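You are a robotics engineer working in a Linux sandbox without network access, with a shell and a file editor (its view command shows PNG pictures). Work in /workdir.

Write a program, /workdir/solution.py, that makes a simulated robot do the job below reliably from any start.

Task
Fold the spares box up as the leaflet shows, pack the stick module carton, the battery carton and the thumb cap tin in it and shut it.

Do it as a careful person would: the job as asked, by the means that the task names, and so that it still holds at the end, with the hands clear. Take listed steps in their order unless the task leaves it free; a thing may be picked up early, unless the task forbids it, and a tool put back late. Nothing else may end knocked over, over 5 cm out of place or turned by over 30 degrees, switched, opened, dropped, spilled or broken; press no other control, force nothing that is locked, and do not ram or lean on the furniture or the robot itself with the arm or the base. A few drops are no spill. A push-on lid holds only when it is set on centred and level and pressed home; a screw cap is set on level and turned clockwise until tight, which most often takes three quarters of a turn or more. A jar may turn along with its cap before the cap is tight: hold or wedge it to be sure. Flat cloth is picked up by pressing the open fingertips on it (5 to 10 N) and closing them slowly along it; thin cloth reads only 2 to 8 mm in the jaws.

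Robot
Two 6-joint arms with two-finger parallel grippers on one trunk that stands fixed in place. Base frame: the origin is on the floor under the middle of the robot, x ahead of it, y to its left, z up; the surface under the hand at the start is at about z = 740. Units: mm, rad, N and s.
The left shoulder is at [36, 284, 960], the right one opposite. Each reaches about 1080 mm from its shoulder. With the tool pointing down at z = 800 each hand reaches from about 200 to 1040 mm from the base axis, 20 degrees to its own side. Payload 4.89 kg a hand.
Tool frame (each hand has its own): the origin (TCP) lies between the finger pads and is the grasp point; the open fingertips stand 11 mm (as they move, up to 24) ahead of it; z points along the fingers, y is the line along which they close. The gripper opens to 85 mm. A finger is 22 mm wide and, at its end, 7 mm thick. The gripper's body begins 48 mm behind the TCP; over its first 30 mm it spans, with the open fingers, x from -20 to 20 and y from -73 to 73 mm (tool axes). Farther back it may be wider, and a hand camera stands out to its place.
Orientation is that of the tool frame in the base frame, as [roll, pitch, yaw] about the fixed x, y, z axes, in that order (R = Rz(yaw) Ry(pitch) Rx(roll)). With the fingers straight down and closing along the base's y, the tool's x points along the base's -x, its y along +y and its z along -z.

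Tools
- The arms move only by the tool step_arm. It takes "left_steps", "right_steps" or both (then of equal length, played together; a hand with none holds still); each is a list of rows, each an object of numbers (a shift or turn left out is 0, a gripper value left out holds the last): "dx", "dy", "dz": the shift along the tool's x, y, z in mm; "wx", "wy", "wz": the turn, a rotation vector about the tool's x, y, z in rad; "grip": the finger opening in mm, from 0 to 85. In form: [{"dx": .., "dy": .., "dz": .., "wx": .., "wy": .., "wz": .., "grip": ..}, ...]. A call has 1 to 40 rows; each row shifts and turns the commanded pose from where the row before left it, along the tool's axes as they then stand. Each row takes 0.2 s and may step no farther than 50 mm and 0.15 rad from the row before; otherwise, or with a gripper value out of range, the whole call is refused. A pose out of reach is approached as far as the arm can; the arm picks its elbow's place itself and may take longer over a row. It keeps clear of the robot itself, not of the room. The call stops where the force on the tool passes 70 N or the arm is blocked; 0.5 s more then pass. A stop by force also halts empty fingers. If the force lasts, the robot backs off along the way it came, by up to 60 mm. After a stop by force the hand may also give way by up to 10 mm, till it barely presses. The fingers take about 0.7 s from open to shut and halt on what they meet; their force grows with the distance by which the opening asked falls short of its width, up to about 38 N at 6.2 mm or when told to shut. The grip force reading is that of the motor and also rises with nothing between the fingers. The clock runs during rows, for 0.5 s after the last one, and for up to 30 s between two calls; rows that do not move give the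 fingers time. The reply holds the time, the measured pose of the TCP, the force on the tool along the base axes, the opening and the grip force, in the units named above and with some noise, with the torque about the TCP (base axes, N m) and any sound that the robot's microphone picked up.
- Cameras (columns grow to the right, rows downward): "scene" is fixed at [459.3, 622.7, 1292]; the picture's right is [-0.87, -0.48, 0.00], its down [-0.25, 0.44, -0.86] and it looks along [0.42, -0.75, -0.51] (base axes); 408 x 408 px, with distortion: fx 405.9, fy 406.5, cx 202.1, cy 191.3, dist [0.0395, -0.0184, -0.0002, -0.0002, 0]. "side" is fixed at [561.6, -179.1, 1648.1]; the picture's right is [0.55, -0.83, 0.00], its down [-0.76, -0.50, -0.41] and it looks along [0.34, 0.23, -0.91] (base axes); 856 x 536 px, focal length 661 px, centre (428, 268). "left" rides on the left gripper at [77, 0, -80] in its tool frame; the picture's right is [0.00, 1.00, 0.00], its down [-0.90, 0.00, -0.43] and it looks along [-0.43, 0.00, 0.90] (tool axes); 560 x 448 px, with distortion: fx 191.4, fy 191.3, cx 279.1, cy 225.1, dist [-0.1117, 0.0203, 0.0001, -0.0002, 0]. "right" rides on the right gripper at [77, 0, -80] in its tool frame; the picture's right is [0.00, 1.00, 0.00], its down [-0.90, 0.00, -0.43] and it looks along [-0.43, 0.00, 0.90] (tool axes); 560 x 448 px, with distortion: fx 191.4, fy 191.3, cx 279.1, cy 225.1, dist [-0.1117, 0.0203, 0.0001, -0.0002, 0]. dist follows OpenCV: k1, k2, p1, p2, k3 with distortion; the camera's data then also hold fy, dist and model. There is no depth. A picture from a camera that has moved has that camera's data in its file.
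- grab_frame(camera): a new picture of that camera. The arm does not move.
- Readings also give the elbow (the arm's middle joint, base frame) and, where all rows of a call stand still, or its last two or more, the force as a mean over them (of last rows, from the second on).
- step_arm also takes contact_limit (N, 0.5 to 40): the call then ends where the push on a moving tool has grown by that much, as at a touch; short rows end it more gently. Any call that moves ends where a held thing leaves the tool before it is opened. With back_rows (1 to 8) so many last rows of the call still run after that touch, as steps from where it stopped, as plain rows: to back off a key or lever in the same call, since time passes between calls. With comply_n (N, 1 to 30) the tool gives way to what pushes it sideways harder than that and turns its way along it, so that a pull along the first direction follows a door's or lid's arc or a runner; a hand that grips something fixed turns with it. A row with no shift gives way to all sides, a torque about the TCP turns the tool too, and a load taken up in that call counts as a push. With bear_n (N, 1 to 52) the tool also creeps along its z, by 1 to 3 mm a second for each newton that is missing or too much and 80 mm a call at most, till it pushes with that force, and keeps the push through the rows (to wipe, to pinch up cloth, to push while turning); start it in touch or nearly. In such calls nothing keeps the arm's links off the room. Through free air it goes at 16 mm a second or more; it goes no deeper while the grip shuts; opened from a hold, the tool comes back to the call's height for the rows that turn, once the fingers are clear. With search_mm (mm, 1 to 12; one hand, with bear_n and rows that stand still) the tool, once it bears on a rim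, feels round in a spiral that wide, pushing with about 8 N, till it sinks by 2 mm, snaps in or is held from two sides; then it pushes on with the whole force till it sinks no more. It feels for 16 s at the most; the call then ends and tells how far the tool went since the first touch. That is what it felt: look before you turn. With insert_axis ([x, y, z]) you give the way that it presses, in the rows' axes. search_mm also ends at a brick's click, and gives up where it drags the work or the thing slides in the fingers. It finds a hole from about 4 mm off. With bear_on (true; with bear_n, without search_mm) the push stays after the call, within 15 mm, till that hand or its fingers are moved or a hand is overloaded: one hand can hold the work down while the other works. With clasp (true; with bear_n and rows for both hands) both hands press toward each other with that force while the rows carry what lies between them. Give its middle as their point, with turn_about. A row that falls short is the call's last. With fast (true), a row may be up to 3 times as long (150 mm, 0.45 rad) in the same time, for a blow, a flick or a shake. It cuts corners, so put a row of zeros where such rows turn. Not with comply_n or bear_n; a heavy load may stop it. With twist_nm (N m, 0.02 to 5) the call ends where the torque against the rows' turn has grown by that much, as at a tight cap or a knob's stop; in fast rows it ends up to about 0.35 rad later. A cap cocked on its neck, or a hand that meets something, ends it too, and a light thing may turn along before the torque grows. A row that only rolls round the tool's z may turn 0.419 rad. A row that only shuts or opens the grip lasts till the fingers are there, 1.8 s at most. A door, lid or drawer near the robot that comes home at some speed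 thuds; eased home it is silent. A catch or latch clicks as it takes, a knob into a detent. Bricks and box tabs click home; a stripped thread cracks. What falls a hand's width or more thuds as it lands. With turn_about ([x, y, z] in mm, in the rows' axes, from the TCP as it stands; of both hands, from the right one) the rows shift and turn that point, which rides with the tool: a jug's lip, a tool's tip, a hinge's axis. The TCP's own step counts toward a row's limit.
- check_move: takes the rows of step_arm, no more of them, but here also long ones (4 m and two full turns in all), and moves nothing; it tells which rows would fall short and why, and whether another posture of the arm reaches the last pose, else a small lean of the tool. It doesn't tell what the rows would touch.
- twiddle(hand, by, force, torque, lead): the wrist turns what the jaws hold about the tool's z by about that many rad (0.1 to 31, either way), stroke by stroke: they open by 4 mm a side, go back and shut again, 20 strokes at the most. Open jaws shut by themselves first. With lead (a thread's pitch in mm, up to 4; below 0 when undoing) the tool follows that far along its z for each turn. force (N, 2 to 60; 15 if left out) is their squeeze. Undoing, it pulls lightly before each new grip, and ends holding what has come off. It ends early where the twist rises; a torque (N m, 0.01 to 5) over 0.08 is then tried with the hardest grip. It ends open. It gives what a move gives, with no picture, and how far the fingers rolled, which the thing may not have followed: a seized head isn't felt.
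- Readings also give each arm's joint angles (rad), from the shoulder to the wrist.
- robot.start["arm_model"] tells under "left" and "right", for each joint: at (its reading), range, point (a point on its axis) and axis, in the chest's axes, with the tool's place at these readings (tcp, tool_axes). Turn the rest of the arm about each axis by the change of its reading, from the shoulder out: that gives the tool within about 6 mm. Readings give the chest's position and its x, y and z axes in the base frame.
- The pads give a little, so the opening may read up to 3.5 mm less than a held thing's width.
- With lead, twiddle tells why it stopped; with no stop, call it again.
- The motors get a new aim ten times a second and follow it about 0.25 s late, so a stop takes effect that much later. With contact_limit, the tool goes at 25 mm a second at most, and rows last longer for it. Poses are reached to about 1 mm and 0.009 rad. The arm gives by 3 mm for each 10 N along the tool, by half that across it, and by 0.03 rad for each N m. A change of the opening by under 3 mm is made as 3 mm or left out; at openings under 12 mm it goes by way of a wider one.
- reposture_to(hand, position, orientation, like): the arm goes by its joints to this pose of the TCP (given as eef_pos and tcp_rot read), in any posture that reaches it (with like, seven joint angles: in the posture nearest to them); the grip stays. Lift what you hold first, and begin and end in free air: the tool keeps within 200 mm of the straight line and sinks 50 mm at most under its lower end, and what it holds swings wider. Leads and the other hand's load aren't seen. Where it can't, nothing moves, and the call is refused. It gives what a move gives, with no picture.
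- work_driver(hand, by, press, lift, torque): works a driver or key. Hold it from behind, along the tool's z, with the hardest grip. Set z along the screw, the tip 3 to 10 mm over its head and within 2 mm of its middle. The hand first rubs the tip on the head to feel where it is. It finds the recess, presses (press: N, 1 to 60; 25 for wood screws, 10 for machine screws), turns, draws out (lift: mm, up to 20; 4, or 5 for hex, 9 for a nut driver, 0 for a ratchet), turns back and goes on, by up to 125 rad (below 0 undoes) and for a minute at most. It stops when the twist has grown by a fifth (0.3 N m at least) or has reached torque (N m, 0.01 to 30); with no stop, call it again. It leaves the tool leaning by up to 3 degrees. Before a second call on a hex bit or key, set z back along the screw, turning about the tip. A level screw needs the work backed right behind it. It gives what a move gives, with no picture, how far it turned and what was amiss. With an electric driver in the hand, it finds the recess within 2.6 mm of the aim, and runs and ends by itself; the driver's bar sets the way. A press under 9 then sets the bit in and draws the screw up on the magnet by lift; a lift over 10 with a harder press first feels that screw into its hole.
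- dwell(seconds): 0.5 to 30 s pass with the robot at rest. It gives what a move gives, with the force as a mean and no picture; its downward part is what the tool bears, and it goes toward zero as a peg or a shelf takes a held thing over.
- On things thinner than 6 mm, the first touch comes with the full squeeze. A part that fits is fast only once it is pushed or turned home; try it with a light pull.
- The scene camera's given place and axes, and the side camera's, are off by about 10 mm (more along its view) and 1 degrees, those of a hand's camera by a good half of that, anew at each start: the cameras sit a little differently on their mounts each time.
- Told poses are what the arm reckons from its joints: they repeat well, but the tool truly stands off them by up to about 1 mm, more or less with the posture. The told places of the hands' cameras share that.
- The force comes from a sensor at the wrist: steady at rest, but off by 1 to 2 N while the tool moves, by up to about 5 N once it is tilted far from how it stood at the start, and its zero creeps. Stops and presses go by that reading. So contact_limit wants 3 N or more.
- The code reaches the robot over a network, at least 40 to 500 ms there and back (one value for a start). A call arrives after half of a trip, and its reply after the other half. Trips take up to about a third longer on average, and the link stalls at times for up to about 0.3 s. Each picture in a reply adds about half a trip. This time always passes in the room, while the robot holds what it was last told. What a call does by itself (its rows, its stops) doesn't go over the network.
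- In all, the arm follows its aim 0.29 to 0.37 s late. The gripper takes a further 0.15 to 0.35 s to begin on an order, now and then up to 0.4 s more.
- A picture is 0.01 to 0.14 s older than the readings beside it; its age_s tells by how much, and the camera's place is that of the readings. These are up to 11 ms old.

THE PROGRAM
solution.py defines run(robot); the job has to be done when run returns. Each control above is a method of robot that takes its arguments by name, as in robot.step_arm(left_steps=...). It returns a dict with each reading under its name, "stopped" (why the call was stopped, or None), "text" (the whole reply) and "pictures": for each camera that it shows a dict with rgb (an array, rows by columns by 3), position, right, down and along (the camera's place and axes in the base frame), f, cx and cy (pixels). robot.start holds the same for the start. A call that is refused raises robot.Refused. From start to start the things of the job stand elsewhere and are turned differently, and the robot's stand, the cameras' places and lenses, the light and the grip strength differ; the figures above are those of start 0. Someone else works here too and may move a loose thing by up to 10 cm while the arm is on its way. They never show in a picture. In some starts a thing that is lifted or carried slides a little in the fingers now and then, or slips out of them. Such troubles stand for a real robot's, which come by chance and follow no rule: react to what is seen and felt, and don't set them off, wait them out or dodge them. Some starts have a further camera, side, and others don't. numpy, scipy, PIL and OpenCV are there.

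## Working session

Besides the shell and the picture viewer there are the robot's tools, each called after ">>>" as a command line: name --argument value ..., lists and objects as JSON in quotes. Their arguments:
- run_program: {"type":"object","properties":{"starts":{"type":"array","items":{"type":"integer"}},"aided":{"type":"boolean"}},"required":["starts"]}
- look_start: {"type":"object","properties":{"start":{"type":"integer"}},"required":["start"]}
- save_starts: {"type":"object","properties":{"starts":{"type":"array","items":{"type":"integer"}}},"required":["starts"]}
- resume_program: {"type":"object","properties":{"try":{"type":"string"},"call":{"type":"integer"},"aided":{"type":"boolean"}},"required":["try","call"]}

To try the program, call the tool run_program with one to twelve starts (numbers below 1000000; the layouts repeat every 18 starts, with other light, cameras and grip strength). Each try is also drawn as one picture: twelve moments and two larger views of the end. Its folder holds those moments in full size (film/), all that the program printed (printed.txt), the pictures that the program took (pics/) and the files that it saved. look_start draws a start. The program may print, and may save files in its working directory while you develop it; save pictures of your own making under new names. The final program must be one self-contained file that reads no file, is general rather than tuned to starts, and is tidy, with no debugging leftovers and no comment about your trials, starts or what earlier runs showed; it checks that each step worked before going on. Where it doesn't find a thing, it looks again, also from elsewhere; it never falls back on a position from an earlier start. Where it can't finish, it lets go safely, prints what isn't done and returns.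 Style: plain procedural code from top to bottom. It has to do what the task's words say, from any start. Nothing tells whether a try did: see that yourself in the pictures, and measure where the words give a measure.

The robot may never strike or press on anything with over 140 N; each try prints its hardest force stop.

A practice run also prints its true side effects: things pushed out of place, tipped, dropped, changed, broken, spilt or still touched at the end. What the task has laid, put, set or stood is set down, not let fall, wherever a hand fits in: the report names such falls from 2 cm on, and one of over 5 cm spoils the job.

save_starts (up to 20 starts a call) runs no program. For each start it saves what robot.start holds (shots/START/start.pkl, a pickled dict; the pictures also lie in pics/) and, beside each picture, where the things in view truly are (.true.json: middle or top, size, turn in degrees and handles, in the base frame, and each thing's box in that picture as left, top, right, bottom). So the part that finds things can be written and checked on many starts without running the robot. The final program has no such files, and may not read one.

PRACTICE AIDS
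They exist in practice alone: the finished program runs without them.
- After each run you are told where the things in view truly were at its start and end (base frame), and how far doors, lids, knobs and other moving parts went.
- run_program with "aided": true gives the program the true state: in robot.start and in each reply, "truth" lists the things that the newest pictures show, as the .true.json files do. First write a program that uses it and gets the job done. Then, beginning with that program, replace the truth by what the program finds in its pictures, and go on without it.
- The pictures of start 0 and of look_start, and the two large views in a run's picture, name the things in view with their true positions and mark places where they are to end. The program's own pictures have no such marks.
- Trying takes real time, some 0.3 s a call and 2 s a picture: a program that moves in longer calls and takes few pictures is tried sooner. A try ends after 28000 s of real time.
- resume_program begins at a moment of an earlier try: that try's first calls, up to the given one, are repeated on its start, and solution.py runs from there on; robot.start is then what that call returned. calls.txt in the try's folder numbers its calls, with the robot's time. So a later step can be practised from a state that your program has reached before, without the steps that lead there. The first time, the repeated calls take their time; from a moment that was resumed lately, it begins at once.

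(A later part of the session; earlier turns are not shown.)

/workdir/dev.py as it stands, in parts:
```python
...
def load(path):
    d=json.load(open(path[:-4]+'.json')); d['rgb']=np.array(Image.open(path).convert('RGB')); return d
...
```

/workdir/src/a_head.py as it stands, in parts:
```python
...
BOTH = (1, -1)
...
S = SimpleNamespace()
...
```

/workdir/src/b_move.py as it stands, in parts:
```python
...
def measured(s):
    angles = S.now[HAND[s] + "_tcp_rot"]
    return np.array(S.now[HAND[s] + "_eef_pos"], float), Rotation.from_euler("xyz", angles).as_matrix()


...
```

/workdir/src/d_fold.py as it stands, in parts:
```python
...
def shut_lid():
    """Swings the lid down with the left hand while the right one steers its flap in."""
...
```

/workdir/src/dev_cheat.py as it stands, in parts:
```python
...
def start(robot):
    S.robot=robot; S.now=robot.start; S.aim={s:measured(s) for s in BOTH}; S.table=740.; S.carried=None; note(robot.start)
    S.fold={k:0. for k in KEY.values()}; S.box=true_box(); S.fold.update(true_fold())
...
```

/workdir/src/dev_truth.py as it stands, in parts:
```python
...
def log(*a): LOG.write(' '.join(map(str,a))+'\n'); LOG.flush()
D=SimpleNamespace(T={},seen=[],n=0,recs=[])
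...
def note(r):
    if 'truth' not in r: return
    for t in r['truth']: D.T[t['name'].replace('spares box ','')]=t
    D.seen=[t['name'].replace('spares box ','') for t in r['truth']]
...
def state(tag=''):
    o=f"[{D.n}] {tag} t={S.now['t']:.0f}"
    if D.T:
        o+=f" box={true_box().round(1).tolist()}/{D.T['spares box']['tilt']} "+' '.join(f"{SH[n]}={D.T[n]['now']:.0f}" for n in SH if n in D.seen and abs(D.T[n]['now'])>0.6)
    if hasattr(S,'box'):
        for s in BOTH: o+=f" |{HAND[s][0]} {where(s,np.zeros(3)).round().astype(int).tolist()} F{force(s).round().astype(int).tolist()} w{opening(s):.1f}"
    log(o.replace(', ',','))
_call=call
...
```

```bash
cd /workdir; sed -E 's/(Ls|Rs|[LR][fb]e|fw|wt|iw|[LR]w)=[0-9]+ //g' runs/062*/log.txt | cut -c1-150 | tail -n +4
```

```text
[34] grip_side[-1,30] t=739 box=[634.4,23.6,-0.4]/0 tk=89 |l [217,30,43] F[-1,-1,3] w2.9 |r [-27,-86,50] F[2,1,1] w3.2
[35] . t=740 box=[635.3,23.9,-0.1]/0 bw=5 lid=5 tk=86 |l [210,32,68] F[-3,0,-2] w3.2 |r [-27,-85,51] F[4,1,2] w3.2
[36] . t=743 box=[635.5,24.1,-0.2]/1 bw=14 lid=12 tk=83 |l [189,34,105] F[-3,-2,-2] w3.2 |r [-27,-85,51] F[3,2,3] w3.2
[37] . t=746 box=[635.3,24.1,-0.1]/2 bw=28 lid=14 tk=81 |l [159,34,136] F[-2,-1,-1] w2.9 |r [-27,-86,50] F[1,2,2] w2.9
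[38] . t=748 box=[635.0,23.8,0.0]/1 bw=43 lid=14 tk=79 |l [122,34,158] F[-2,-1,-1] w3.2 |r [-27,-86,50] F[0,1,2] w3.2
[39] . t=750 box=[635.0,23.8,0.0]/1 bw=58 lid=13 tk=76 |l [80,34,170] F[-4,-1,0] w2.9 |r [-27,-86,50] F[0,1,2] w3.2
[40] . t=752 box=[635.0,24.1,0.0]/1 bw=71 lid=12 tk=74 |l [45,34,171] F[-3,-2,1] w2.9 |r [-27,-85,50] F[1,2,2] w2.9
[41] . t=754 box=[635.3,24.1,-0.1]/1 bw=82 lid=12 tk=73 |l [17,34,167] F[-3,-3,1] w2.9 |r [-27,-86,50] F[1,2,2] w2.9
[42] . t=756 box=[635.4,23.8,-0.2]/1 bw=91 lid=12 tk=72 |l [-9,34,159] F[-3,-2,3] w3.2 |r [-27,-86,50] F[1,2,2] w2.9
[44] . t=762 box=[635.0,24.1,0.0]/1 bw=81 lid=8 tk=75 |l [28,34,169] F[-5,-3,-1] w2.9 |r [-27,-85,50] F[2,2,2] w2.9
[45] . t=764 box=[635.3,23.9,-0.1]/1 bw=71 lid=6 tk=77 |l [62,34,171] F[-4,-2,-2] w2.9 |r [-27,-86,50] F[2,1,1] w2.9
[46] . t=766 box=[635.4,23.6,-0.4]/1 bw=62 lid=4 tk=78 |l [91,34,167] F[-4,-2,-1] w2.9 |r [-27,-85,50] F[2,1,2] w2.9
[53] see-1 ok=True c=0.44 1.5s box=[636.2,25.4,-0.9] bw=45 lid=0 tk=43 ERR [1.2,1.7,-0.3]
[53] end t=778 box=[635.1,23.7,-0.7]/0 bw=45 tk=48 |l [48,158,210] F[-3,-1,-1] w44.8 |r [137,-111,202] F[0,0,1] w24.0
[57] items1 batt=[222,191,-66] stic=[142,183,73] thum=-
[58] items-1 thum=[254,-201,1]
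[62] items1 stic=[142,183,72]
[68] see1 ok=True c=0.46 0.5s box=[635.3,23.6,-1.3] 
[73] set_down[7,50]->True t=818 box=[635.0,23.6,-0.6]/0 bw=45 |l [7,50,91] F[1,1,-1] w62.1 |r [166,-224,240] F[0,1,0] w0.0
[75] items1 stic=[7,49,0]
[79] items1 batt=[221,194,-66]
[85] see1 ok=True c=0.41 0.4s box=[636.1,23.1,-1.0] 
[90] set_down[7,3]->True t=854 box=[635.0,23.6,-0.6]/0 bw=45 |l [7,3,91] F[0,0,-1] w67.8 |r [165,-227,240] F[1,0,1] w0.0
[92] items1 batt=[8,2,0]
[96] items-1 thum=[256,-198,1]
[102] see-1 ok=True c=0.50 0.5s box=[634.7,24.9,-0.8] 
[107] set_down[7,-47]->True t=889 box=[635.0,23.6,-0.6]/0 bw=45 |l [5,228,123] F[0,0,0] w67.8 |r [7,-47,92] F[0,0,0] w60.5
[109] items-1 thum=[7,-48,1]
[113] see-1 ok=True c=0.46 0.4s box=[634.7,23.5,-0.9] 
[116] grip_side[-1] t=909 box=[635.0,23.6,-0.6]/0 bw=45 |l [104,269,210] F[0,0,-1] w0.0 |r [-15,-86,52] F[0,1,1] w2.9
[121] see-1 ok=True c=0.46 0.5s box=[713.1,14.6,89.8]  ERR [0.2,1.6,-0.3]
[125] . t=930 box=[713.2,13.4,90.2]/0 bw=54 lid=1 tk=48 |l [194,0,103] F[1,3,3] w66.6 |r [-77,-1,64] F[-3,3,13] w0.0
[126] . t=932 box=[713.2,13.4,90.2]/0 bw=65 lid=2 tk=48 |l [165,0,121] F[1,1,2] w66.6 |r [-77,-1,64] F[-3,3,13] w0.0
[127] . t=934 box=[713.2,13.6,90.2]/0 bw=76 lid=4 tk=48 |l [134,1,131] F[1,2,3] w66.6 |r [-77,-1,64] F[-3,3,13] w0.0
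[128] . t=936 box=[713.4,13.6,90.4]/0 bw=87 lid=6 tk=48 |l [102,0,135] F[1,1,3] w66.6 |r [-77,-1,64] F[-3,2,13] w0.0
   [133] > stopped in row 4 (left hand): the held thing left the tool; the commanded pose is now the measured one
[141] shut_lid[] t=973 box=[713.8,10.4,89.8]/0 bw=87 lid=93 tk=86 |l [189,0,193] F[0,0,-1] w0.0 |r [-111,0,89] F[1,-1,1] w0.0
[143] see-1 ok=True c=0.52 2.5s box=[711.8,11.7,89.4] bw=91 lid=88 ERR [-2.0,1.4,-0.4]
```

```bash
cd /workdir
./mkd
```

```text
(no output)
```

>>> run_program --starts '[32,33,34,35,20,21]' --aided true

```text
start 32: the program ran to its end; ended at 992 s after 455 calls; force stops 0; side effects: none; picture: runs/063_start32/film.png
truly, at the start (base frame, mm): spares box middle [744.0, 28.0, 741.0], turned -109.0 degrees; stick module carton middle [880.0, 191.0, 750.0], turned -109.0 degrees; spares box inside top [745.0, 28.0, 743.0], turned -109.0 degrees; battery carton middle [1019.0, 151.0, 749.0], turned -121.0 degrees; thumb cap tin middle [1021.0, -101.0, 750.0], turned -91.0 degrees; spares box left front ear middle [698.0, 158.0, 741.0], turned to -0.0 degrees (shut 90.0, open 0.0); spares box right side middle [708.0, -74.0, 741.0], turned to 0.0 degrees (shut 90.0, open 0.0); spares box right front ear middle [628.0, -46.0, 741.0], turned to -0.0 degrees (shut 90.0, open 0.0); blue lead middle [808.0, 414.0, 742.0]; spares box right back ear middle [786.0, -101.0, 741.0], turned to 0.0 degrees (shut 90.0, open 0.0); spares box left side middle [779.0, 131.0, 741.0], turned to 0.0 degrees (shut 90.0, open 0.0); blue video plug middle [917.0, 369.0, 746.0], turned -90.0 degrees; spares box inner wall middle [618.0, 72.0, 741.0], turned to -0.0 degrees (shut 90.0, open 0.0); spares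 box wall top middle [641.0, 64.0, 741.0], turned to -0.0 degrees (shut 90.0, open 0.0); spares box front wall middle [665.0, 56.0, 741.0], turned to -0.0 degrees (shut 90.0, open 0.0); spares box right lid wing middle [867.0, -118.0, 741.0], turned to 0.0 degrees (shut 90.0, open 0.0)
truly, at the end (base frame, mm): spares box middle [715.0, 8.0, 741.0], turned 0.0 degrees; stick module carton middle [664.0, 15.0, 753.0], turned -91.0 degrees; spares box inside top [715.0, 9.0, 743.0], turned 0.0 degrees; battery carton middle [713.0, 14.0, 752.0], turned -91.0 degrees; thumb cap tin middle [762.0, 15.0, 753.0], turned 0.0 degrees; spares box wall top middle [715.0, -51.0, 784.0], turned to 92.9 degrees (shut 90.0, open 0.0); spares box front wall middle [715.0, -54.0, 763.0], turned to 89.3 degrees (shut 90.0, open 0.0); spares box inner wall middle [715.0, -47.0, 763.0], turned to 86.2 degrees (shut 90.0, open 0.0); spares box lid flap middle [715.0, -43.0, 767.0], turned to 86.2 degrees (shut 90.0, open 0.0); spares box right front ear middle [774.0, -51.0, 763.0], turned to 89.5 degrees (shut 90.0, open 0.0); spares box left front ear middle [655.0, -51.0, 763.0], turned to 89.5 degrees (shut 90.0, open 0.0); spares box back wall middle [715.0, 70.0, 763.0], turned to 87.0 degrees (shut 90.0, open 0.0); spares box right back ear middle [778.0, 66.0, 763.0], turned to 89.3 degrees (shut 90.0, open 0.0); spares box left back ear middle [653.0, 66.0, 763.0], turned to 89.3 degrees (shut 90.0, open 0.0); spares box lid middle [715.0, 15.0, 784.0], turned to 93.1 degrees (shut 90.0, open 0.0); spares box right lid wing middle [797.0, 12.0, 768.0], turned to 90.2 degrees (shut 90.0, open 0.0)
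truly, parts that move: spares box left front ear turns from 90 (shut) to 0 (open) degrees: -0 at the start, -27.6 to 153.9 on the way, 89.5 at the end; spares box right side turns from 90 (shut) to 0 (open) degrees: 0 at the start, 0 to 145.7 on the way, 89.5 at the end; spares box right front ear turns from 90 (shut) to 0 (open) degrees: -0 at the start, -26.9 to 158.8 on the way, 89.5 at the end; spares box right back ear turns from 90 (shut) to 0 (open) degrees: 0 at the start, -26.9 to 153.4 on the way, 89.3 at the end; spares box left side turns from 90 (shut) to 0 (open) degrees: 0 at the start, 0 to 146 on the way, 89.5 at the end; spares box inner wall turns from 90 (shut) to 0 (open) degrees: -0 at the start, -0 to 112.3 on the way, 86.2 at the end; spares box wall top turns from 90 (shut) to 0 (open) degrees: -0 at the start, -0 to 95.1 on the way, 92.9 at the end; spares box front wall turns from 90 (shut) to 0 (open) degrees: -0 at the start, -4.4 to 90.8 on the way, 89.3 at the end
The box is folded, packed and shut.

start 33: the program ran to its end; ended at 976 s after 431 calls; force stops 0; side effects: none; picture: runs/063_start33/film.png
truly, at the start (base frame, mm): spares box middle [757.0, 30.0, 741.0], turned -75.0 degrees; stick module carton middle [772.0, 221.0, 750.0], turned -65.0 degrees; spares box inside top [758.0, 30.0, 743.0], turned -75.0 degrees; battery carton middle [1007.0, 192.0, 749.0], turned -71.0 degrees; thumb cap tin middle [916.0, -128.0, 750.0], turned -71.0 degrees; spares box left front ear middle [646.0, 111.0, 741.0], turned to -0.0 degrees (shut 90.0, open 0.0); spares box left side middle [728.0, 134.0, 741.0], turned to 0.0 degrees (shut 90.0, open 0.0); spares box inner wall middle [629.0, -5.0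, 741.0], turned to -0.0 degrees (shut 90.0, open 0.0); spares box wall top middle [653.0, 1.0, 741.0], turned to -0.0 degrees (shut 90.0, open 0.0); spares box right front ear middle [703.0, -97.0, 741.0], turned to -0.0 degrees (shut 90.0, open 0.0); spares box front wall middle [676.0, 8.0, 741.0], turned to -0.0 degrees (shut 90.0, open 0.0); spares box left back ear middle [808.0, 156.0, 741.0], turned to 0.0 degrees (shut 90.0, open 0.0); blue lead middle [808.0, 414.0, 742.0]; spares box right side middle [786.0, -74.0, 741.0], turned to 0.0 degrees (shut 90.0, open 0.0); spares box back wall middle [837.0, 52.0, 741.0], turned to -0.0 degrees (shut 90.0, open 0.0); spares box left lid wing middle [889.0, 168.0, 741.0], turned to 0.0 degrees (shut 90.0, open 0.0)
truly, at the end (base frame, mm): spares box middle [715.0, 10.0, 741.0], turned 0.0 degrees; stick module carton middle [667.0, 17.0, 753.0], turned -90.0 degrees; spares box inside top [715.0, 12.0, 743.0], turned 0.0 degrees; battery carton middle [712.0, 17.0, 752.0], turned -90.0 degrees; thumb cap tin middle [761.0, 16.0, 753.0], turned 19.0 degrees; spares box wall top middle [714.0, -49.0, 784.0], turned to 92.8 degrees (shut 90.0, open 0.0); spares box front wall middle [714.0, -52.0, 763.0], turned to 89.3 degrees (shut 90.0, open 0.0); spares box inner wall middle [714.0, -45.0, 763.0], turned to 86.2 degrees (shut 90.0, open 0.0); spares box lid flap middle [714.0, -40.0, 767.0], turned to 86.4 degrees (shut 90.0, open 0.0); spares box left front ear middle [655.0, -48.0, 763.0], turned to 89.5 degrees (shut 90.0, open 0.0); spares box right front ear middle [774.0, -49.0, 763.0], turned to 89.5 degrees (shut 90.0, open 0.0); spares box back wall middle [715.0, 73.0, 763.0], turned to 87.0 degrees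 (shut 90.0, open 0.0); spares box lid middle [715.0, 17.0, 784.0], turned to 93.0 degrees (shut 90.0, open 0.0); spares box right back ear middle [777.0, 68.0, 763.0], turned to 89.3 degrees (shut 90.0, open 0.0); spares box left back ear middle [653.0, 69.0, 763.0], turned to 89.3 degrees (shut 90.0, open 0.0); spares box left lid wing middle [633.0, 15.0, 769.0], turned to 89.8 degrees (shut 90.0, open 0.0)
truly, parts that move: spares box left front ear turns from 90 (shut) to 0 (open) degrees: -0 at the start, -27.9 to 153.5 on the way, 89.5 at the end; spares box left side turns from 90 (shut) to 0 (open) degrees: 0 at the start, 0 to 146.4 on the way, 89.6 at the end; spares box inner wall turns from 90 (shut) to 0 (open) degrees: -0 at the start, -0 to 112.1 on the way, 86.2 at the end; spares box wall top turns from 90 (shut) to 0 (open) degrees: -0 at the start, -0 to 94.6 on the way, 92.8 at the end; spares box right front ear turns from 90 (shut) to 0 (open) degrees: -0 at the start, -27 to 153.7 on the way, 89.5 at the end; spares box front wall turns from 90 (shut) to 0 (open) degrees: -0 at the start, -1.8 to 90.8 on the way, 89.3 at the end; spares box left back ear turns from 90 (shut) to 0 (open) degrees: 0 at the start, -27.9 to 150.7 on the way, 89.3 at the end; spares box right side turns from 90 (shut) to 0 (open) degrees: 0 at the start, 0 to 145.8 on the way, 89.6 at the end
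The box is folded, packed and shut.

start 34: the program ran to its end; ended at 1046 s after 475 calls; force stops 0; side effects: none; picture: runs/063_start34/film.png
truly, at the start (base frame, mm): spares box middle [734.0, 189.0, 741.0], turned -108.0 degrees; stick module carton middle [883.0, 330.0, 750.0], turned -106.0 degrees; spares box inside top [736.0, 189.0, 743.0], turned -108.0 degrees; battery carton middle [1022.0, 226.0, 749.0], turned -92.0 degrees; thumb cap tin middle [951.0, -4.0, 750.0], turned -83.0 degrees; spares box inner wall middle [608.0, 230.0, 741.0], turned to -0.0 degrees (shut 90.0, open 0.0); spares box wall top middle [631.0, 222.0, 741.0], turned to -0.0 degrees (shut 90.0, open 0.0); spares box left front ear middle [686.0, 318.0, 741.0], turned to -0.0 degrees (shut 90.0, open 0.0); spares box front wall middle [655.0, 215.0, 741.0], turned to -0.0 degrees (shut 90.0, open 0.0); spares box right front ear middle [620.0, 113.0, 741.0], turned to -0.0 degrees (shut 90.0, open 0.0); spares box left side middle [767.0, 292.0, 741.0], turned to 0.0 degrees (shut 90.0, open 0.0); spares box right side middle [701.0, 86.0, 741.0], turned to 0.0 degrees (shut 90.0, open 0.0); spares box right back ear middle [779.0, 61.0, 741.0], turned to 0.0 degrees (shut 90.0, open 0.0); spares box left back ear middle [846.0, 266.0, 741.0], turned to 0.0 degrees (shut 90.0, open 0.0); spares box back wall middle [813.0, 163.0, 741.0], turned to -0.0 degrees (shut 90.0, open 0.0); blue lead middle [808.0, 514.0, 742.0]
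truly, at the end (base frame, mm): spares box middle [713.0, 108.0, 741.0], turned 1.0 degrees; stick module carton middle [663.0, 115.0, 753.0], turned -88.0 degrees; spares box inside top [713.0, 110.0, 743.0], turned 1.0 degrees; battery carton middle [711.0, 116.0, 752.0], turned -89.0 degrees; thumb cap tin middle [759.0, 116.0, 753.0], turned 12.0 degrees; spares box lid flap middle [714.0, 60.0, 801.0], turned to 88.2 degrees (shut 90.0, open 0.0); spares box wall top middle [714.0, 50.0, 784.0], turned to 92.9 degrees (shut 90.0, open 0.0); spares box right front ear middle [773.0, 51.0, 763.0], turned to 89.5 degrees (shut 90.0, open 0.0); spares box front wall middle [714.0, 46.0, 763.0], turned to 89.3 degrees (shut 90.0, open 0.0); spares box inner wall middle [714.0, 54.0, 763.0], turned to 86.2 degrees (shut 90.0, open 0.0); spares box left front ear middle [654.0, 49.0, 763.0], turned to 89.5 degrees (shut 90.0, open 0.0); spares box right lid wing middle [794.0, 114.0, 787.0], turned to 90.8 degrees (shut 90.0, open 0.0); spares box lid middle [713.0, 119.0, 801.0], turned to 77.9 degrees (shut 90.0, open 0.0); blue lead middle [808.0, 514.0, 742.0]; spares box right side middle [799.0, 110.0, 763.0], turned to 89.8 degrees (shut 90.0, open 0.0); spares box left lid wing middle [631.0, 110.0, 787.0], turned to 90.2 degrees (shut 90.0, open 0.0)
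truly, parts that move: spares box inner wall turns from 90 (shut) to 0 (open) degrees: -0 at the start, -0 to 114 on the way, 86.2 at the end; spares box wall top turns from 90 (shut) to 0 (open) degrees: -0 at the start, -0 to 95 on the way, 92.9 at the end; spares box left front ear turns from 90 (shut) to 0 (open) degrees: -0 at the start, -27.9 to 153 on the way, 89.5 at the end; spares box front wall turns from 90 (shut) to 0 (open) degrees: -0 at the start, -1.8 to 90.8 on the way, 89.3 at the end; spares box right front ear turns from 90 (shut) to 0 (open) degrees: -0 at the start, -25.6 to 154.4 on the way, 89.5 at the end; spares box left side turns from 90 (shut) to 0 (open) degrees: 0 at the start, 0 to 146.1 on the way, 89.5 at the end; spares box right side turns from 90 (shut) to 0 (open) degrees: 0 at the start, -0.1 to 145.3 on the way, 89.8 at the end; spares box right back ear turns from 90 (shut) to 0 (open) degrees: 0 at the start, -25.6 to 151.4 on the way, 89.2 at the end
Trouble with the step 'shut the lid': the lid does not stay shut
Trouble with the step 'shut the lid': the box is not to be seen as it was expected
Trouble with the step 'shut the lid': the box is not to be seen as it was expected
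Trouble with the step 'shut the lid': the box is not to be seen as it was expected
Not done: shut the lid

start 35: the program ran to its end; ended at 973 s after 447 calls; force stops 0; side effects: none; picture: runs/063_start35/film.png
truly, at the start (base frame, mm): spares box middle [747.0, 30.0, 741.0], turned -79.0 degrees; stick module carton middle [919.0, 222.0, 750.0], turned -109.0 degrees; spares box inside top [749.0, 30.0, 743.0], turned -79.0 degrees; battery carton middle [1002.0, 224.0, 749.0], turned -93.0 degrees; thumb cap tin middle [815.0, -136.0, 750.0], turned -74.0 degrees; spares box right front ear middle [685.0, -93.0, 741.0], turned to -0.0 degrees (shut 90.0, open 0.0); blue lead middle [808.0, 414.0, 742.0]; spares box left side middle [725.0, 136.0, 741.0], turned to 0.0 degrees (shut 90.0, open 0.0); spares box right side middle [768.0, -76.0, 741.0], turned to 0.0 degrees (shut 90.0, open 0.0); spares box inner wall middle [617.0, 3.0, 741.0], turned to -0.0 degrees (shut 90.0, open 0.0); spares box left front ear middle [642.0, 118.0, 741.0], turned to -0.0 degrees (shut 90.0, open 0.0); spares box left back ear middle [806.0, 152.0, 741.0], turned to 0.0 degrees (shut 90.0, open 0.0); spares box wall top middle [641.0, 8.0, 741.0], turned to -0.0 degrees (shut 90.0, open 0.0); spares box front wall middle [665.0, 13.0, 741.0], turned to -0.0 degrees (shut 90.0, open 0.0); blue video plug middle [917.0, 369.0, 746.0], turned -90.0 degrees; spares box left lid wing middle [888.0, 158.0, 741.0], turned to 0.0 degrees (shut 90.0, open 0.0)
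truly, at the end (base frame, mm): spares box middle [714.0, 14.0, 741.0], turned 0.0 degrees; stick module carton middle [665.0, 22.0, 753.0], turned -91.0 degrees; spares box inside top [714.0, 16.0, 743.0], turned 0.0 degrees; battery carton middle [713.0, 21.0, 752.0], turned -90.0 degrees; thumb cap tin middle [761.0, 21.0, 753.0], turned 15.0 degrees; spares box wall top middle [714.0, -45.0, 784.0], turned to 91.4 degrees (shut 90.0, open 0.0); spares box front wall middle [714.0, -48.0, 763.0], turned to 89.3 degrees (shut 90.0, open 0.0); spares box inner wall middle [714.0, -41.0, 763.0], turned to 87.7 degrees (shut 90.0, open 0.0); spares box lid flap middle [714.0, -36.0, 766.0], turned to 86.0 degrees (shut 90.0, open 0.0); spares box left front ear middle [654.0, -44.0, 763.0], turned to 89.5 degrees (shut 90.0, open 0.0); spares box right front ear middle [773.0, -45.0, 763.0], turned to 89.5 degrees (shut 90.0, open 0.0); spares box back wall middle [714.0, 77.0, 763.0], turned to 87.1 degrees (shut 90.0, open 0.0); spares box right back ear middle [776.0, 72.0, 763.0], turned to 89.3 degrees (shut 90.0, open 0.0); spares box lid middle [714.0, 21.0, 784.0], turned to 93.4 degrees (shut 90.0, open 0.0); spares box left back ear middle [652.0, 73.0, 763.0], turned to 89.3 degrees (shut 90.0, open 0.0); spares box left lid wing middle [632.0, 19.0, 768.0], turned to 90.9 degrees (shut 90.0, open 0.0)
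truly, parts that move: spares box right front ear turns from 90 (shut) to 0 (open) degrees: -0 at the start, -27.6 to 153.5 on the way, 89.5 at the end; spares box left side turns from 90 (shut) to 0 (open) degrees: 0 at the start, 0 to 146.5 on the way, 89.4 at the end; spares box right side turns from 90 (shut) to 0 (open) degrees: 0 at the start, 0 to 146 on the way, 89.6 at the end; spares box inner wall turns from 90 (shut) to 0 (open) degrees: -0 at the start, -0 to 112.4 on the way, 87.7 at the end; spares box left front ear turns from 90 (shut) to 0 (open) degrees: -0 at the start, -27.9 to 154.3 on the way, 89.5 at the end; spares box left back ear turns from 90 (shut) to 0 (open) degrees: 0 at the start, -27.9 to 151.3 on the way, 89.3 at the end; spares box wall top turns from 90 (shut) to 0 (open) degrees: -0 at the start, -0 to 92.4 on the way, 91.4 at the end; spares box front wall turns from 90 (shut) to 0 (open) degrees: -0 at the start, -1.8 to 90.7 on the way, 89.3 at the end
The box is folded, packed and shut.

start 20: the program ran to its end; ended at 1156 s after 538 calls; force stops 0; side effects: none; picture: runs/063_start20/film.png
truly, at the start (base frame, mm): spares box middle [746.0, 30.0, 741.0], turned -118.0 degrees; stick module carton middle [922.0, 202.0, 750.0], turned -79.0 degrees; spares box inside top [748.0, 29.0, 743.0], turned -118.0 degrees; battery carton middle [1002.0, 161.0, 749.0], turned -62.0 degrees; thumb cap tin middle [1005.0, -153.0, 750.0], turned -72.0 degrees; spares box right front ear middle [620.0, -26.0, 741.0], turned to -0.0 degrees (shut 90.0, open 0.0); spares box left front ear middle [721.0, 165.0, 741.0], turned to -0.0 degrees (shut 90.0, open 0.0); spares box right side middle [696.0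, -66.0, 741.0], turned to 0.0 degrees (shut 90.0, open 0.0); blue lead middle [808.0, 414.0, 742.0]; spares box left side middle [796.0, 125.0, 741.0], turned to 0.0 degrees (shut 90.0, open 0.0); spares box right back ear middle [769.0, -104.0, 741.0], turned to 0.0 degrees (shut 90.0, open 0.0); spares box inner wall middle [629.0, 91.0, 741.0], turned to -0.0 degrees (shut 90.0, open 0.0); spares box wall top middle [650.0, 80.0, 741.0], turned to -0.0 degrees (shut 90.0, open 0.0); spares box front wall middle [672.0, 68.0, 741.0], turned to -0.0 degrees (shut 90.0, open 0.0); blue video plug middle [917.0, 369.0, 746.0], turned -90.0 degrees; spares box left back ear middle [869.0, 87.0, 741.0], turned to 0.0 degrees (shut 90.0, open 0.0)
truly, at the end (base frame, mm): spares box middle [713.0, 11.0, 741.0], turned 0.0 degrees; stick module carton middle [663.0, 18.0, 753.0], turned -90.0 degrees; spares box inside top [713.0, 13.0, 743.0], turned 0.0 degrees; battery carton middle [711.0, 18.0, 752.0], turned -90.0 degrees; thumb cap tin middle [760.0, 18.0, 753.0], turned 18.0 degrees; spares box wall top middle [713.0, -48.0, 784.0], turned to 92.6 degrees (shut 90.0, open 0.0); spares box front wall middle [713.0, -51.0, 763.0], turned to 89.3 degrees (shut 90.0, open 0.0); spares box lid flap middle [713.0, -39.0, 768.0], turned to 86.5 degrees (shut 90.0, open 0.0); spares box inner wall middle [713.0, -44.0, 763.0], turned to 86.5 degrees (shut 90.0, open 0.0); spares box right front ear middle [773.0, -48.0, 763.0], turned to 89.5 degrees (shut 90.0, open 0.0); spares box left front ear middle [653.0, -47.0, 763.0], turned to 89.5 degrees (shut 90.0, open 0.0); spares box back wall middle [713.0, 74.0, 763.0], turned to 87.0 degrees (shut 90.0, open 0.0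); spares box left back ear middle [651.0, 70.0, 763.0], turned to 89.3 degrees (shut 90.0, open 0.0); spares box right back ear middle [775.0, 69.0, 763.0], turned to 89.3 degrees (shut 90.0, open 0.0); spares box lid middle [713.0, 18.0, 785.0], turned to 92.9 degrees (shut 90.0, open 0.0); spares box left lid wing middle [632.0, 16.0, 769.0], turned to 91.6 degrees (shut 90.0, open 0.0)
truly, parts that move: spares box right front ear turns from 90 (shut) to 0 (open) degrees: -0 at the start, -25.8 to 154.2 on the way, 89.5 at the end; spares box left front ear turns from 90 (shut) to 0 (open) degrees: -0 at the start, -27.9 to 154.1 on the way, 89.5 at the end; spares box right side turns from 90 (shut) to 0 (open) degrees: 0 at the start, -0.1 to 145.3 on the way, 89.6 at the end; spares box left side turns from 90 (shut) to 0 (open) degrees: 0 at the start, 0 to 146.1 on the way, 89.5 at the end; spares box right back ear turns from 90 (shut) to 0 (open) degrees: 0 at the start, -25.7 to 151.3 on the way, 89.3 at the end; spares box inner wall turns from 90 (shut) to 0 (open) degrees: -0 at the start, -0 to 113 on the way, 86.5 at the end; spares box wall top turns from 90 (shut) to 0 (open) degrees: -0 at the start, -0 to 94.8 on the way, 92.6 at the end; spares box front wall turns from 90 (shut) to 0 (open) degrees: -0 at the start, -1.8 to 91.3 on the way, 89.3 at the end
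Trouble with the step 'shut the lid': the lid does not stay shut
Trouble with the step 'shut the lid': the box is not to be seen as it was expected
Trouble with the step 'shut the lid': the box is not to be seen as it was expected
The box is folded, packed and shut.

start 21: the program ran to its end; ended at 914 s after 423 calls; force stops 0; side effects: none; picture: runs/063_start21/film.png
truly, at the start (base frame, mm): spares box middle [789.0, 7.0, 741.0], turned -98.0 degrees; stick module carton middle [833.0, 188.0, 750.0], turned -65.0 degrees; spares box inside top [791.0, 7.0, 743.0], turned -98.0 degrees; battery carton middle [960.0, 176.0, 749.0], turned -92.0 degrees; thumb cap tin middle [866.0, -169.0, 750.0], turned -83.0 degrees; spares box right front ear middle [691.0, -89.0, 741.0], turned to -0.0 degrees (shut 90.0, open 0.0); spares box left front ear middle [719.0, 125.0, 741.0], turned to -0.0 degrees (shut 90.0, open 0.0); blue lead middle [808.0, 414.0, 742.0]; spares box right side middle [775.0, -100.0, 741.0], turned to 0.0 degrees (shut 90.0, open 0.0); spares box left side middle [804.0, 114.0, 741.0], turned to 0.0 degrees (shut 90.0, open 0.0); spares box inner wall middle [658.0, 25.0, 741.0], turned to 0.0 degrees (shut 90.0, open 0.0); spares box wall top middle [682.0, 21.0, 741.0], turned to -0.0 degrees (shut 90.0, open 0.0); spares box right back ear middle [857.0, -111.0, 741.0], turned to 0.0 degrees (shut 90.0, open 0.0); spares box front wall middle [707.0, 18.0, 741.0], turned to -0.0 degrees (shut 90.0, open 0.0); blue video plug middle [917.0, 369.0, 746.0], turned -90.0 degrees; blue video plug middle [917.0, 461.0, 746.0], turned -90.0 degrees
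truly, at the end (base frame, mm): spares box middle [711.0, 13.0, 741.0], turned 0.0 degrees; stick module carton middle [663.0, 21.0, 753.0], turned -90.0 degrees; spares box inside top [711.0, 15.0, 743.0], turned 0.0 degrees; battery carton middle [708.0, 21.0, 752.0], turned -91.0 degrees; thumb cap tin middle [758.0, 20.0, 753.0], turned 9.0 degrees; spares box wall top middle [711.0, -46.0, 785.0], turned to 89.7 degrees (shut 90.0, open 0.0); spares box front wall middle [711.0, -49.0, 763.0], turned to 89.3 degrees (shut 90.0, open 0.0); spares box inner wall middle [711.0, -42.0, 763.0], turned to 89.4 degrees (shut 90.0, open 0.0); spares box lid flap middle [711.0, -37.0, 766.0], turned to 86.0 degrees (shut 90.0, open 0.0); spares box left front ear middle [651.0, -46.0, 763.0], turned to 89.5 degrees (shut 90.0, open 0.0); spares box right front ear middle [770.0, -46.0, 763.0], turned to 89.5 degrees (shut 90.0, open 0.0); spares box back wall middle [711.0, 76.0, 763.0], turned to 87.1 degrees (shut 90.0, open 0.0); spares box right back ear middle [773.0, 71.0, 763.0], turned to 89.3 degrees (shut 90.0, open 0.0); spares box left back ear middle [648.0, 71.0, 763.0], turned to 89.3 degrees (shut 90.0, open 0.0); spares box lid middle [711.0, 20.0, 784.0], turned to 93.3 degrees (shut 90.0, open 0.0); spares box left lid wing middle [629.0, 17.0, 768.0], turned to 92.2 degrees (shut 90.0, open 0.0)
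truly, parts that move: spares box right front ear turns from 90 (shut) to 0 (open) degrees: -0 at the start, -27.9 to 153.6 on the way, 89.5 at the end; spares box left front ear turns from 90 (shut) to 0 (open) degrees: -0 at the start, -27.8 to 153.5 on the way, 89.5 at the end; spares box right side turns from 90 (shut) to 0 (open) degrees: 0 at the start, 0 to 146.5 on the way, 89.5 at the end; spares box left side turns from 90 (shut) to 0 (open) degrees: 0 at the start, -0.1 to 146.1 on the way, 89.2 at the end; spares box inner wall turns from 90 (shut) to 0 (open) degrees: 0 at the start, 0 to 110.9 on the way, 89.4 at the end; spares box wall top turns from 90 (shut) to 0 (open) degrees: -0 at the start, -0 to 90.3 on the way, 89.7 at the end; spares box right back ear turns from 90 (shut) to 0 (open) degrees: 0 at the start, -27.9 to 153.3 on the way, 89.3 at the end; spares box front wall turns from 90 (shut) to 0 (open) degrees: -0 at the start, -1.8 to 90.8 on the way, 89.3 at the end
The box is folded, packed and shut.
```

```bash
cd /workdir; ./R 063
```

```text
--- 063_start20
[481] PRINT Trouble with the step 'shut the lid': the lid does not stay shut
[492] see-1 ok=False c=0.17 1.6s   ERR [-0.8,4.0,0.6] !Rs 99/90 !Rfe 81/90 !fw 76/89 !wt -0/93 !iw -0/86 !bw 92/85 !lid 72/78 !Lw 80/92 !Rw 55/92 !tk 
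[492] PRINT Trouble with the step 'shut the lid': the box is not to be seen as it was expected
[503] see-1 ok=False c=0.18 1.6s   !Rfe 77/90 !Rbe 78/89 !fw 80/89 !wt 55/93 !iw 35/86 !Lw 80/92 !Rw 54/92 !tk 52/88
[503] PRINT Trouble with the step 'shut the lid': the box is not to be seen as it was expected
[538] PRINT The box is folded, packed and shut.
[534] == shut the lid True t=1146
--- 063_start21
[423] PRINT The box is folded, packed and shut.
[419] == shut the lid True t=904
--- 063_start32
[455] PRINT The box is folded, packed and shut.
[451] == shut the lid True t=982
--- 063_start33
[431] PRINT The box is folded, packed and shut.
[427] == shut the lid True t=966
--- 063_start34
[438] PRINT Trouble with the step 'shut the lid': the lid does not stay shut
[449] see-1 ok=False c=-0.05 2.0s   ERR [-3.0,-0.0,0.6] !Rs 79/90 !Rfe 77/90 !Rbe 75/89 !fw 64/89 !wt -0/93 !iw -0/86 !Rw 61/91 !tk 61/88
[449] PRINT Trouble with the step 'shut the lid': the box is not to be seen as it was expected
[460] see-1 ok=False c=-0.02 1.9s   ERR [-3.3,-0.8,0.6] !Rs 78/90 !Rfe 77/90 !Rbe 79/89 !fw 74/89 !wt 0/93 !iw 0/86 !Rw 63/91 !tk 22/88
[460] PRINT Trouble with the step 'shut the lid': the box is not to be seen as it was expected
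[467] see1 ok=False c=0.06 8.3s  Ls=97 Rs=78 Lfe=-31 Rfe=77 Lbe=-30 Rbe=79 fw=74 wt=0 iw=0 bw=87 lid=77 Lw=90 Rw=63 tk=22 ERR [-3.3,-0.7,0.5] !Ls 97/9
[471] see-1 ok=False c=-0.03 2.0s   ERR [-2.8,0.0,0.6] !Rs 76/90 !Rfe 74/90 !Rbe 75/89 !fw 64/89 !wt -0/93 !iw -0/86 !Rw 59/91 !tk 21/88
[471] PRINT Trouble with the step 'shut the lid': the box is not to be seen as it was expected
[471] == shut the lid False t=1035
[475] PRINT Not done: shut the lid
[471] == shut the lid False t=1035
--- 063_start35
[447] PRINT The box is folded, packed and shut.
[443] == shut the lid True t=963
```

```bash
cd /workdir
for r in 063_start34 063_start20 063_start33 063_start21; do echo $r; sed -n '/== pack/,$p' runs/$r/log.txt | sed -E 's/(Ls|Rs|[LR][fb]e|[LR]w)=[0-9]+ //g' | cut -c1-170 | head -7; done
```

```text
063_start34
[409] == pack the cartons and the tin True t=860
[413] see-1 ok=True c=0.40 0.4s box=[632.3,115.7,2.2]  ERR [-1.5,-2.4,1.0]
[416] grip_side[-1] t=876 box=[632.6,116.3,2.3]/0 fw=89 wt=93 iw=86 bw=45 |l [121,270,209] F[-1,0,-1] w0.0 |r [-15,-86,52] F[0,0,0] w3.0
[421] see-1 ok=True c=0.40 0.4s box=[713.0,108.6,91.4]  ERR [1.6,-2.3,1.1]
   [430] > stopped in row 4 (left hand): the held thing left the tool; the commanded pose is now the measured one
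[436] shut_lid[] t=927 box=[712.6,108.2,91.3]/0 fw=89 wt=93 iw=86 lid=78 tk=88 |l [189,-1,193] F[0,0,-1] w0.0 |r [-77,0,88] F[0,3,1] w0.0
[438] see-1 ok=True c=0.43 2.4s box=[712.8,107.5,92.6] bw=82 lid=82 !tk 46/88
063_start20
[452] == pack the cartons and the tin True t=932
[456] see-1 ok=True c=0.37 0.4s box=[633.1,22.3,0.9] 
[459] grip_side[-1] t=949 box=[632.6,22.1,0.9]/0 fw=89 wt=93 iw=86 bw=45 |l [113,269,210] F[1,-2,0] w0.0 |r [-15,-87,53] F[0,0,0] w2.7
[464] see-1 ok=True c=0.40 0.4s box=[714.1,11.4,89.9]  ERR [2.5,-1.5,0.4]
   [473] > stopped in row 4 (left hand): the held thing left the tool; the commanded pose is now the measured one
[479] shut_lid[] t=1000 box=[712.6,11.7,89.6]/0 fw=89 wt=93 iw=86 lid=78 tk=88 |l [190,0,193] F[-1,0,0] w0.0 |r [-77,0,88] F[0,-1,1] w0.0
[481] see-1 ok=True c=0.44 2.5s box=[712.3,11.7,90.4] bw=90 lid=73 !Lfe 83/90 !tk 55/88
063_start33
[396] == pack the cartons and the tin True t=887
[400] see-1 ok=True c=0.43 0.4s box=[635.0,21.5,-1.3] 
[403] grip_side[-1] t=905 box=[635.4,21.6,-1.2]/0 fw=89 wt=93 iw=86 bw=44 |l [103,272,210] F[0,0,0] w0.0 |r [-16,-87,53] F[0,0,0] w3.3
[408] see-1 ok=True c=0.42 0.4s box=[714.2,14.3,88.9]  ERR [1.1,2.6,-1.2]
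   [417] > stopped in row 5 (left hand): the held thing left the tool; the commanded pose is now the measured one
[425] shut_lid[] t=964 box=[714.5,9.9,89.9]/0 fw=89 wt=93 iw=86 lid=93 tk=86 |l [190,0,194] F[0,0,0] w0.0 |r [-111,0,90] F[-1,0,1] w0.0
[427] see-1 ok=True c=0.53 2.3s box=[715.0,12.0,88.6] bw=88 lid=92 ERR [0.5,2.1,-1.3]
063_start21
[388] == pack the cartons and the tin True t=828
[392] see-1 ok=True c=0.39 0.4s box=[633.7,20.2,-0.0]  ERR [-0.4,-2.1,-0.2] !tk 43/49
[395] grip_side[-1] t=845 box=[634.3,21.1,-0.1]/0 fw=89 wt=90 iw=89 bw=45 |l [108,272,209] F[0,0,0] w0.0 |r [-16,-86,53] F[0,-1,1] w3.2
[400] see-1 ok=True c=0.43 0.4s box=[711.2,14.5,89.7] 
   [409] > stopped in row 5 (left hand): the held thing left the tool; the commanded pose is now the measured one
[417] shut_lid[] t=902 box=[710.7,12.9,90.0]/0 fw=89 wt=90 iw=89 lid=93 tk=86 |l [190,0,193] F[0,0,0] w0.0 |r [-112,0,90] F[0,0,1] w0.0
[419] see-1 ok=True c=0.48 2.3s box=[709.6,14.6,89.8] bw=94 lid=86 ERR [-1.1,1.7,-0.3] !lid 86/93
```

```bash
cd /workdir; cat > src/dev_r.py <<'EOF'

def restore(robot,path):
    vars(S).update(pickle.load(open(path,'rb'))); S.robot=robot; S.now=robot.start; note(robot.start); D.n=0
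    S.aim={s:measured(s) for s in BOTH}
_go=go; D.arc=False
def peek(tag):
    note(_call('grab_frame',camera='side' if 'side' in S.robot.start['pictures'] else 'scene')); state(tag)
def go(s,path,**k):
    if D.arc and k.get('speed')==15:
        for w in path: r=_go(s,[w]*2,**k); peek('.')
        return r
    r=_go(s,path,**k)
    if D.arc: peek('-')
    return r
def run(robot):
    restore(robot,'/workdir/runs/063_start34/S_0409.pkl'); S.box=np.array([713.0,108.6,91.4]); D.arc=True
    shut_lid()
EOF
./mkd dev_r; cat > L6 <<'EOF'
#!/bin/bash
sed -E 's/(Ls|Rs|[LR][fb]e|fw|wt|iw)=[0-9]+ //g; s/ t=[0-9]+ box=/ /; s/ w0.0//g' $(ls -d /workdir/runs/* | tail -1)/log.txt | cut -c1-${1:-150}
EOF
chmod +x L6
```

```text
(no output)
```

>>> resume_program --try "063_start34" --call 421 --aided true

```text
start 34: the program ran to its end; ended at 936 s after 42 calls; force stops 0; side effects: none; picture: runs/064_start34/film.png
truly, at the start (base frame, mm): spares box middle [734.0, 189.0, 741.0], turned -108.0 degrees; stick module carton middle [883.0, 330.0, 750.0], turned -106.0 degrees; spares box inside top [736.0, 189.0, 743.0], turned -108.0 degrees; battery carton middle [1022.0, 226.0, 749.0], turned -92.0 degrees; thumb cap tin middle [951.0, -4.0, 750.0], turned -83.0 degrees; spares box inner wall middle [608.0, 230.0, 741.0], turned to -0.0 degrees (shut 90.0, open 0.0); spares box wall top middle [631.0, 222.0, 741.0], turned to -0.0 degrees (shut 90.0, open 0.0); spares box left front ear middle [686.0, 318.0, 741.0], turned to -0.0 degrees (shut 90.0, open 0.0); spares box front wall middle [655.0, 215.0, 741.0], turned to -0.0 degrees (shut 90.0, open 0.0); spares box right front ear middle [620.0, 113.0, 741.0], turned to -0.0 degrees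 (shut 90.0, open 0.0); spares box left side middle [767.0, 292.0, 741.0], turned to 0.0 degrees (shut 90.0, open 0.0); spares box right side middle [701.0, 86.0, 741.0], turned to 0.0 degrees (shut 90.0, open 0.0); spares box right back ear middle [779.0, 61.0, 741.0], turned to 0.0 degrees (shut 90.0, open 0.0); spares box left back ear middle [846.0, 266.0, 741.0], turned to 0.0 degrees (shut 90.0, open 0.0); spares box back wall middle [813.0, 163.0, 741.0], turned to -0.0 degrees (shut 90.0, open 0.0); blue lead middle [808.0, 514.0, 742.0]
truly, at the end (base frame, mm): spares box middle [712.0, 108.0, 741.0], turned 1.0 degrees; stick module carton middle [663.0, 114.0, 753.0], turned -88.0 degrees; spares box inside top [712.0, 109.0, 743.0], turned 1.0 degrees; battery carton middle [710.0, 115.0, 752.0], turned -89.0 degrees; thumb cap tin middle [759.0, 115.0, 753.0], turned 12.0 degrees; spares box lid flap middle [713.0, 59.0, 801.0], turned to 88.2 degrees (shut 90.0, open 0.0); spares box wall top middle [713.0, 49.0, 784.0], turned to 93.0 degrees (shut 90.0, open 0.0); spares box front wall middle [714.0, 46.0, 763.0], turned to 89.3 degrees (shut 90.0, open 0.0); spares box inner wall middle [713.0, 53.0, 763.0], turned to 86.0 degrees (shut 90.0, open 0.0); spares box right front ear middle [773.0, 50.0, 763.0], turned to 89.5 degrees (shut 90.0, open 0.0); spares box left front ear middle [654.0, 48.0, 763.0], turned to 89.5 degrees (shut 90.0, open 0.0); spares box lid middle [712.0, 119.0, 801.0], turned to 78.1 degrees (shut 90.0, open 0.0); spares box right lid wing middle [794.0, 113.0, 786.0], turned to 90.8 degrees (shut 90.0, open 0.0); spares box left lid wing middle [630.0, 110.0, 786.0], turned to 90.2 degrees (shut 90.0, open 0.0); spares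 box right side middle [799.0, 109.0, 763.0], turned to 89.8 degrees (shut 90.0, open 0.0); spares box left side middle [626.0, 106.0, 763.0], turned to 89.5 degrees (shut 90.0, open 0.0)
truly, parts that move: spares box inner wall turns from 90 (shut) to 0 (open) degrees: -0 at the start, -0 to 114 on the way, 86 at the end; spares box wall top turns from 90 (shut) to 0 (open) degrees: -0 at the start, -0 to 95 on the way, 93 at the end; spares box left front ear turns from 90 (shut) to 0 (open) degrees: -0 at the start, -27.9 to 153 on the way, 89.5 at the end; spares box front wall turns from 90 (shut) to 0 (open) degrees: -0 at the start, -1.8 to 90.8 on the way, 89.3 at the end; spares box right front ear turns from 90 (shut) to 0 (open) degrees: -0 at the start, -25.6 to 154.4 on the way, 89.5 at the end; spares box left side turns from 90 (shut) to 0 (open) degrees: 0 at the start, 0 to 146.1 on the way, 89.5 at the end; spares box right side turns from 90 (shut) to 0 (open) degrees: 0 at the start, -0.1 to 145.3 on the way, 89.8 at the end; spares box right back ear turns from 90 (shut) to 0 (open) degrees: 0 at the start, -25.6 to 151.4 on the way, 89.2 at the end
```

```bash
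cd /workdir; ./L6
```

```text
[1] - [711.4,110.8,90.4]/0 bw=44 tk=48 |l [281,-37,210] F[0,0,-1] |r [-79,0,68] F[0,3,1]
[2] - [711.4,111.4,90.4]/0 bw=44 tk=48 |l [280,-37,211] F[0,0,0] |r [-78,0,62] F[-1,5,9]
[3] - [711.4,111.4,90.4]/0 Lw=90 Rw=91 tk=48 |l [214,-1,80] F[-2,0,0] w65.7 |r [-78,0,62] F[-1,5,8]
[4] - [711.7,111.3,90.5]/0 bw=89 lid=6 Lw=90 Rw=91 tk=48 |l [102,0,135] F[0,0,-2] w65.7 |r [-78,0,62] F[-1,5,8]
[5] - [711.7,111.3,90.5]/0 bw=91 lid=65 Rw=91 tk=48 |l [48,-1,65] F[-1,-1,2] w66.1 |r [-78,0,62] F[-1,4,8]
[7] - [711.7,111.3,90.5]/0 bw=90 lid=66 Rw=91 tk=48 |l [48,-1,64] F[-1,0,1] w66.1 |r [-91,1,72] F[0,1,0]
[8] . [711.7,111.3,90.5]/0 bw=90 lid=66 Rw=91 tk=50 |l [49,-1,65] F[0,0,2] w66.1 |r [-82,0,72] F[-3,0,0]
[9] . [711.7,111.3,90.5]/0 bw=87 lid=67 Rw=91 tk=59 |l [49,-1,66] F[2,1,4] w66.9 |r [-76,0,71] F[-5,0,0]
[10] . [711.7,111.3,90.5]/0 bw=86 lid=67 Rw=91 tk=72 |l [50,-1,67] F[5,1,9] w67.6 |r [-70,0,70] F[-6,0,0]
[11] . [712.0,111.0,90.9]/0 bw=87 lid=67 Rw=91 tk=90 |l [49,-1,66] F[3,-2,5] w66.5 |r [-63,1,70] F[-4,0,0]
[12] . [712.0,111.0,90.9]/0 bw=87 lid=67 Rw=91 tk=90 |l [49,-1,66] F[3,-2,5] w66.5 |r [-63,1,70] F[-4,0,0]
   [13] > stopped in row 4 (left hand): the held thing left the tool; the commanded pose is now the measured one
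[14] . [712.0,111.0,90.9]/0 bw=88 lid=73 Rw=91 tk=93 |l [48,-1,60] F[3,-1,4] w65.7 |r [-63,1,70] F[-4,0,0]
[15] . [712.0,111.0,90.9]/0 bw=88 lid=76 Rw=91 tk=92 |l [48,-1,56] F[2,1,9] w66.5 |r [-63,1,71] F[-3,0,0]
[16] . [712.0,111.0,90.9]/0 bw=87 lid=76 Rw=91 tk=91 |l [49,-1,55] F[4,3,17] w67.6 |r [-63,1,71] F[-3,0,0]
[17] . [712.0,111.0,90.9]/0 bw=87 lid=76 Rw=91 tk=91 |l [49,-1,55] F[4,2,18] w67.6 |r [-63,1,71] F[-3,0,0]
[18] - [712.0,110.6,90.9]/4 bw=85 lid=78 Rw=91 tk=94 |l [47,0,65] F[1,0,-3] w65.7 |r [-63,1,71] F[-3,0,1]
[19] - [712.0,107.3,90.9]/0 bw=85 lid=78 Rw=91 tk=88 |l [47,0,66] F[-1,0,-2] w65.4 |r [-78,0,64] F[-3,4,13]
[20] - [712.5,107.7,91.1]/0 lid=78 Lw=90 Rw=91 tk=88 |l [144,0,122] F[-2,0,-1] w65.4 |r [-78,0,64] F[-3,4,13]
[21] - [712.4,107.5,91.2]/0 bw=85 lid=78 Lw=90 Rw=91 tk=88 |l [144,0,122] F[-1,0,-1] w65.4 |r [-77,0,89] F[0,3,1]
[22] - [712.5,107.7,91.1]/0 lid=78 Lw=90 Rw=91 tk=88 |l [189,0,194] F[0,0,-1] |r [-77,0,88] F[0,3,0]
[22] shut_lid[] [712.5,107.7,91.1]/0 lid=78 Lw=90 Rw=91 tk=88 |l [189,0,194] F[0,0,-1] |r [-77,0,88] F[0,3,0]
```

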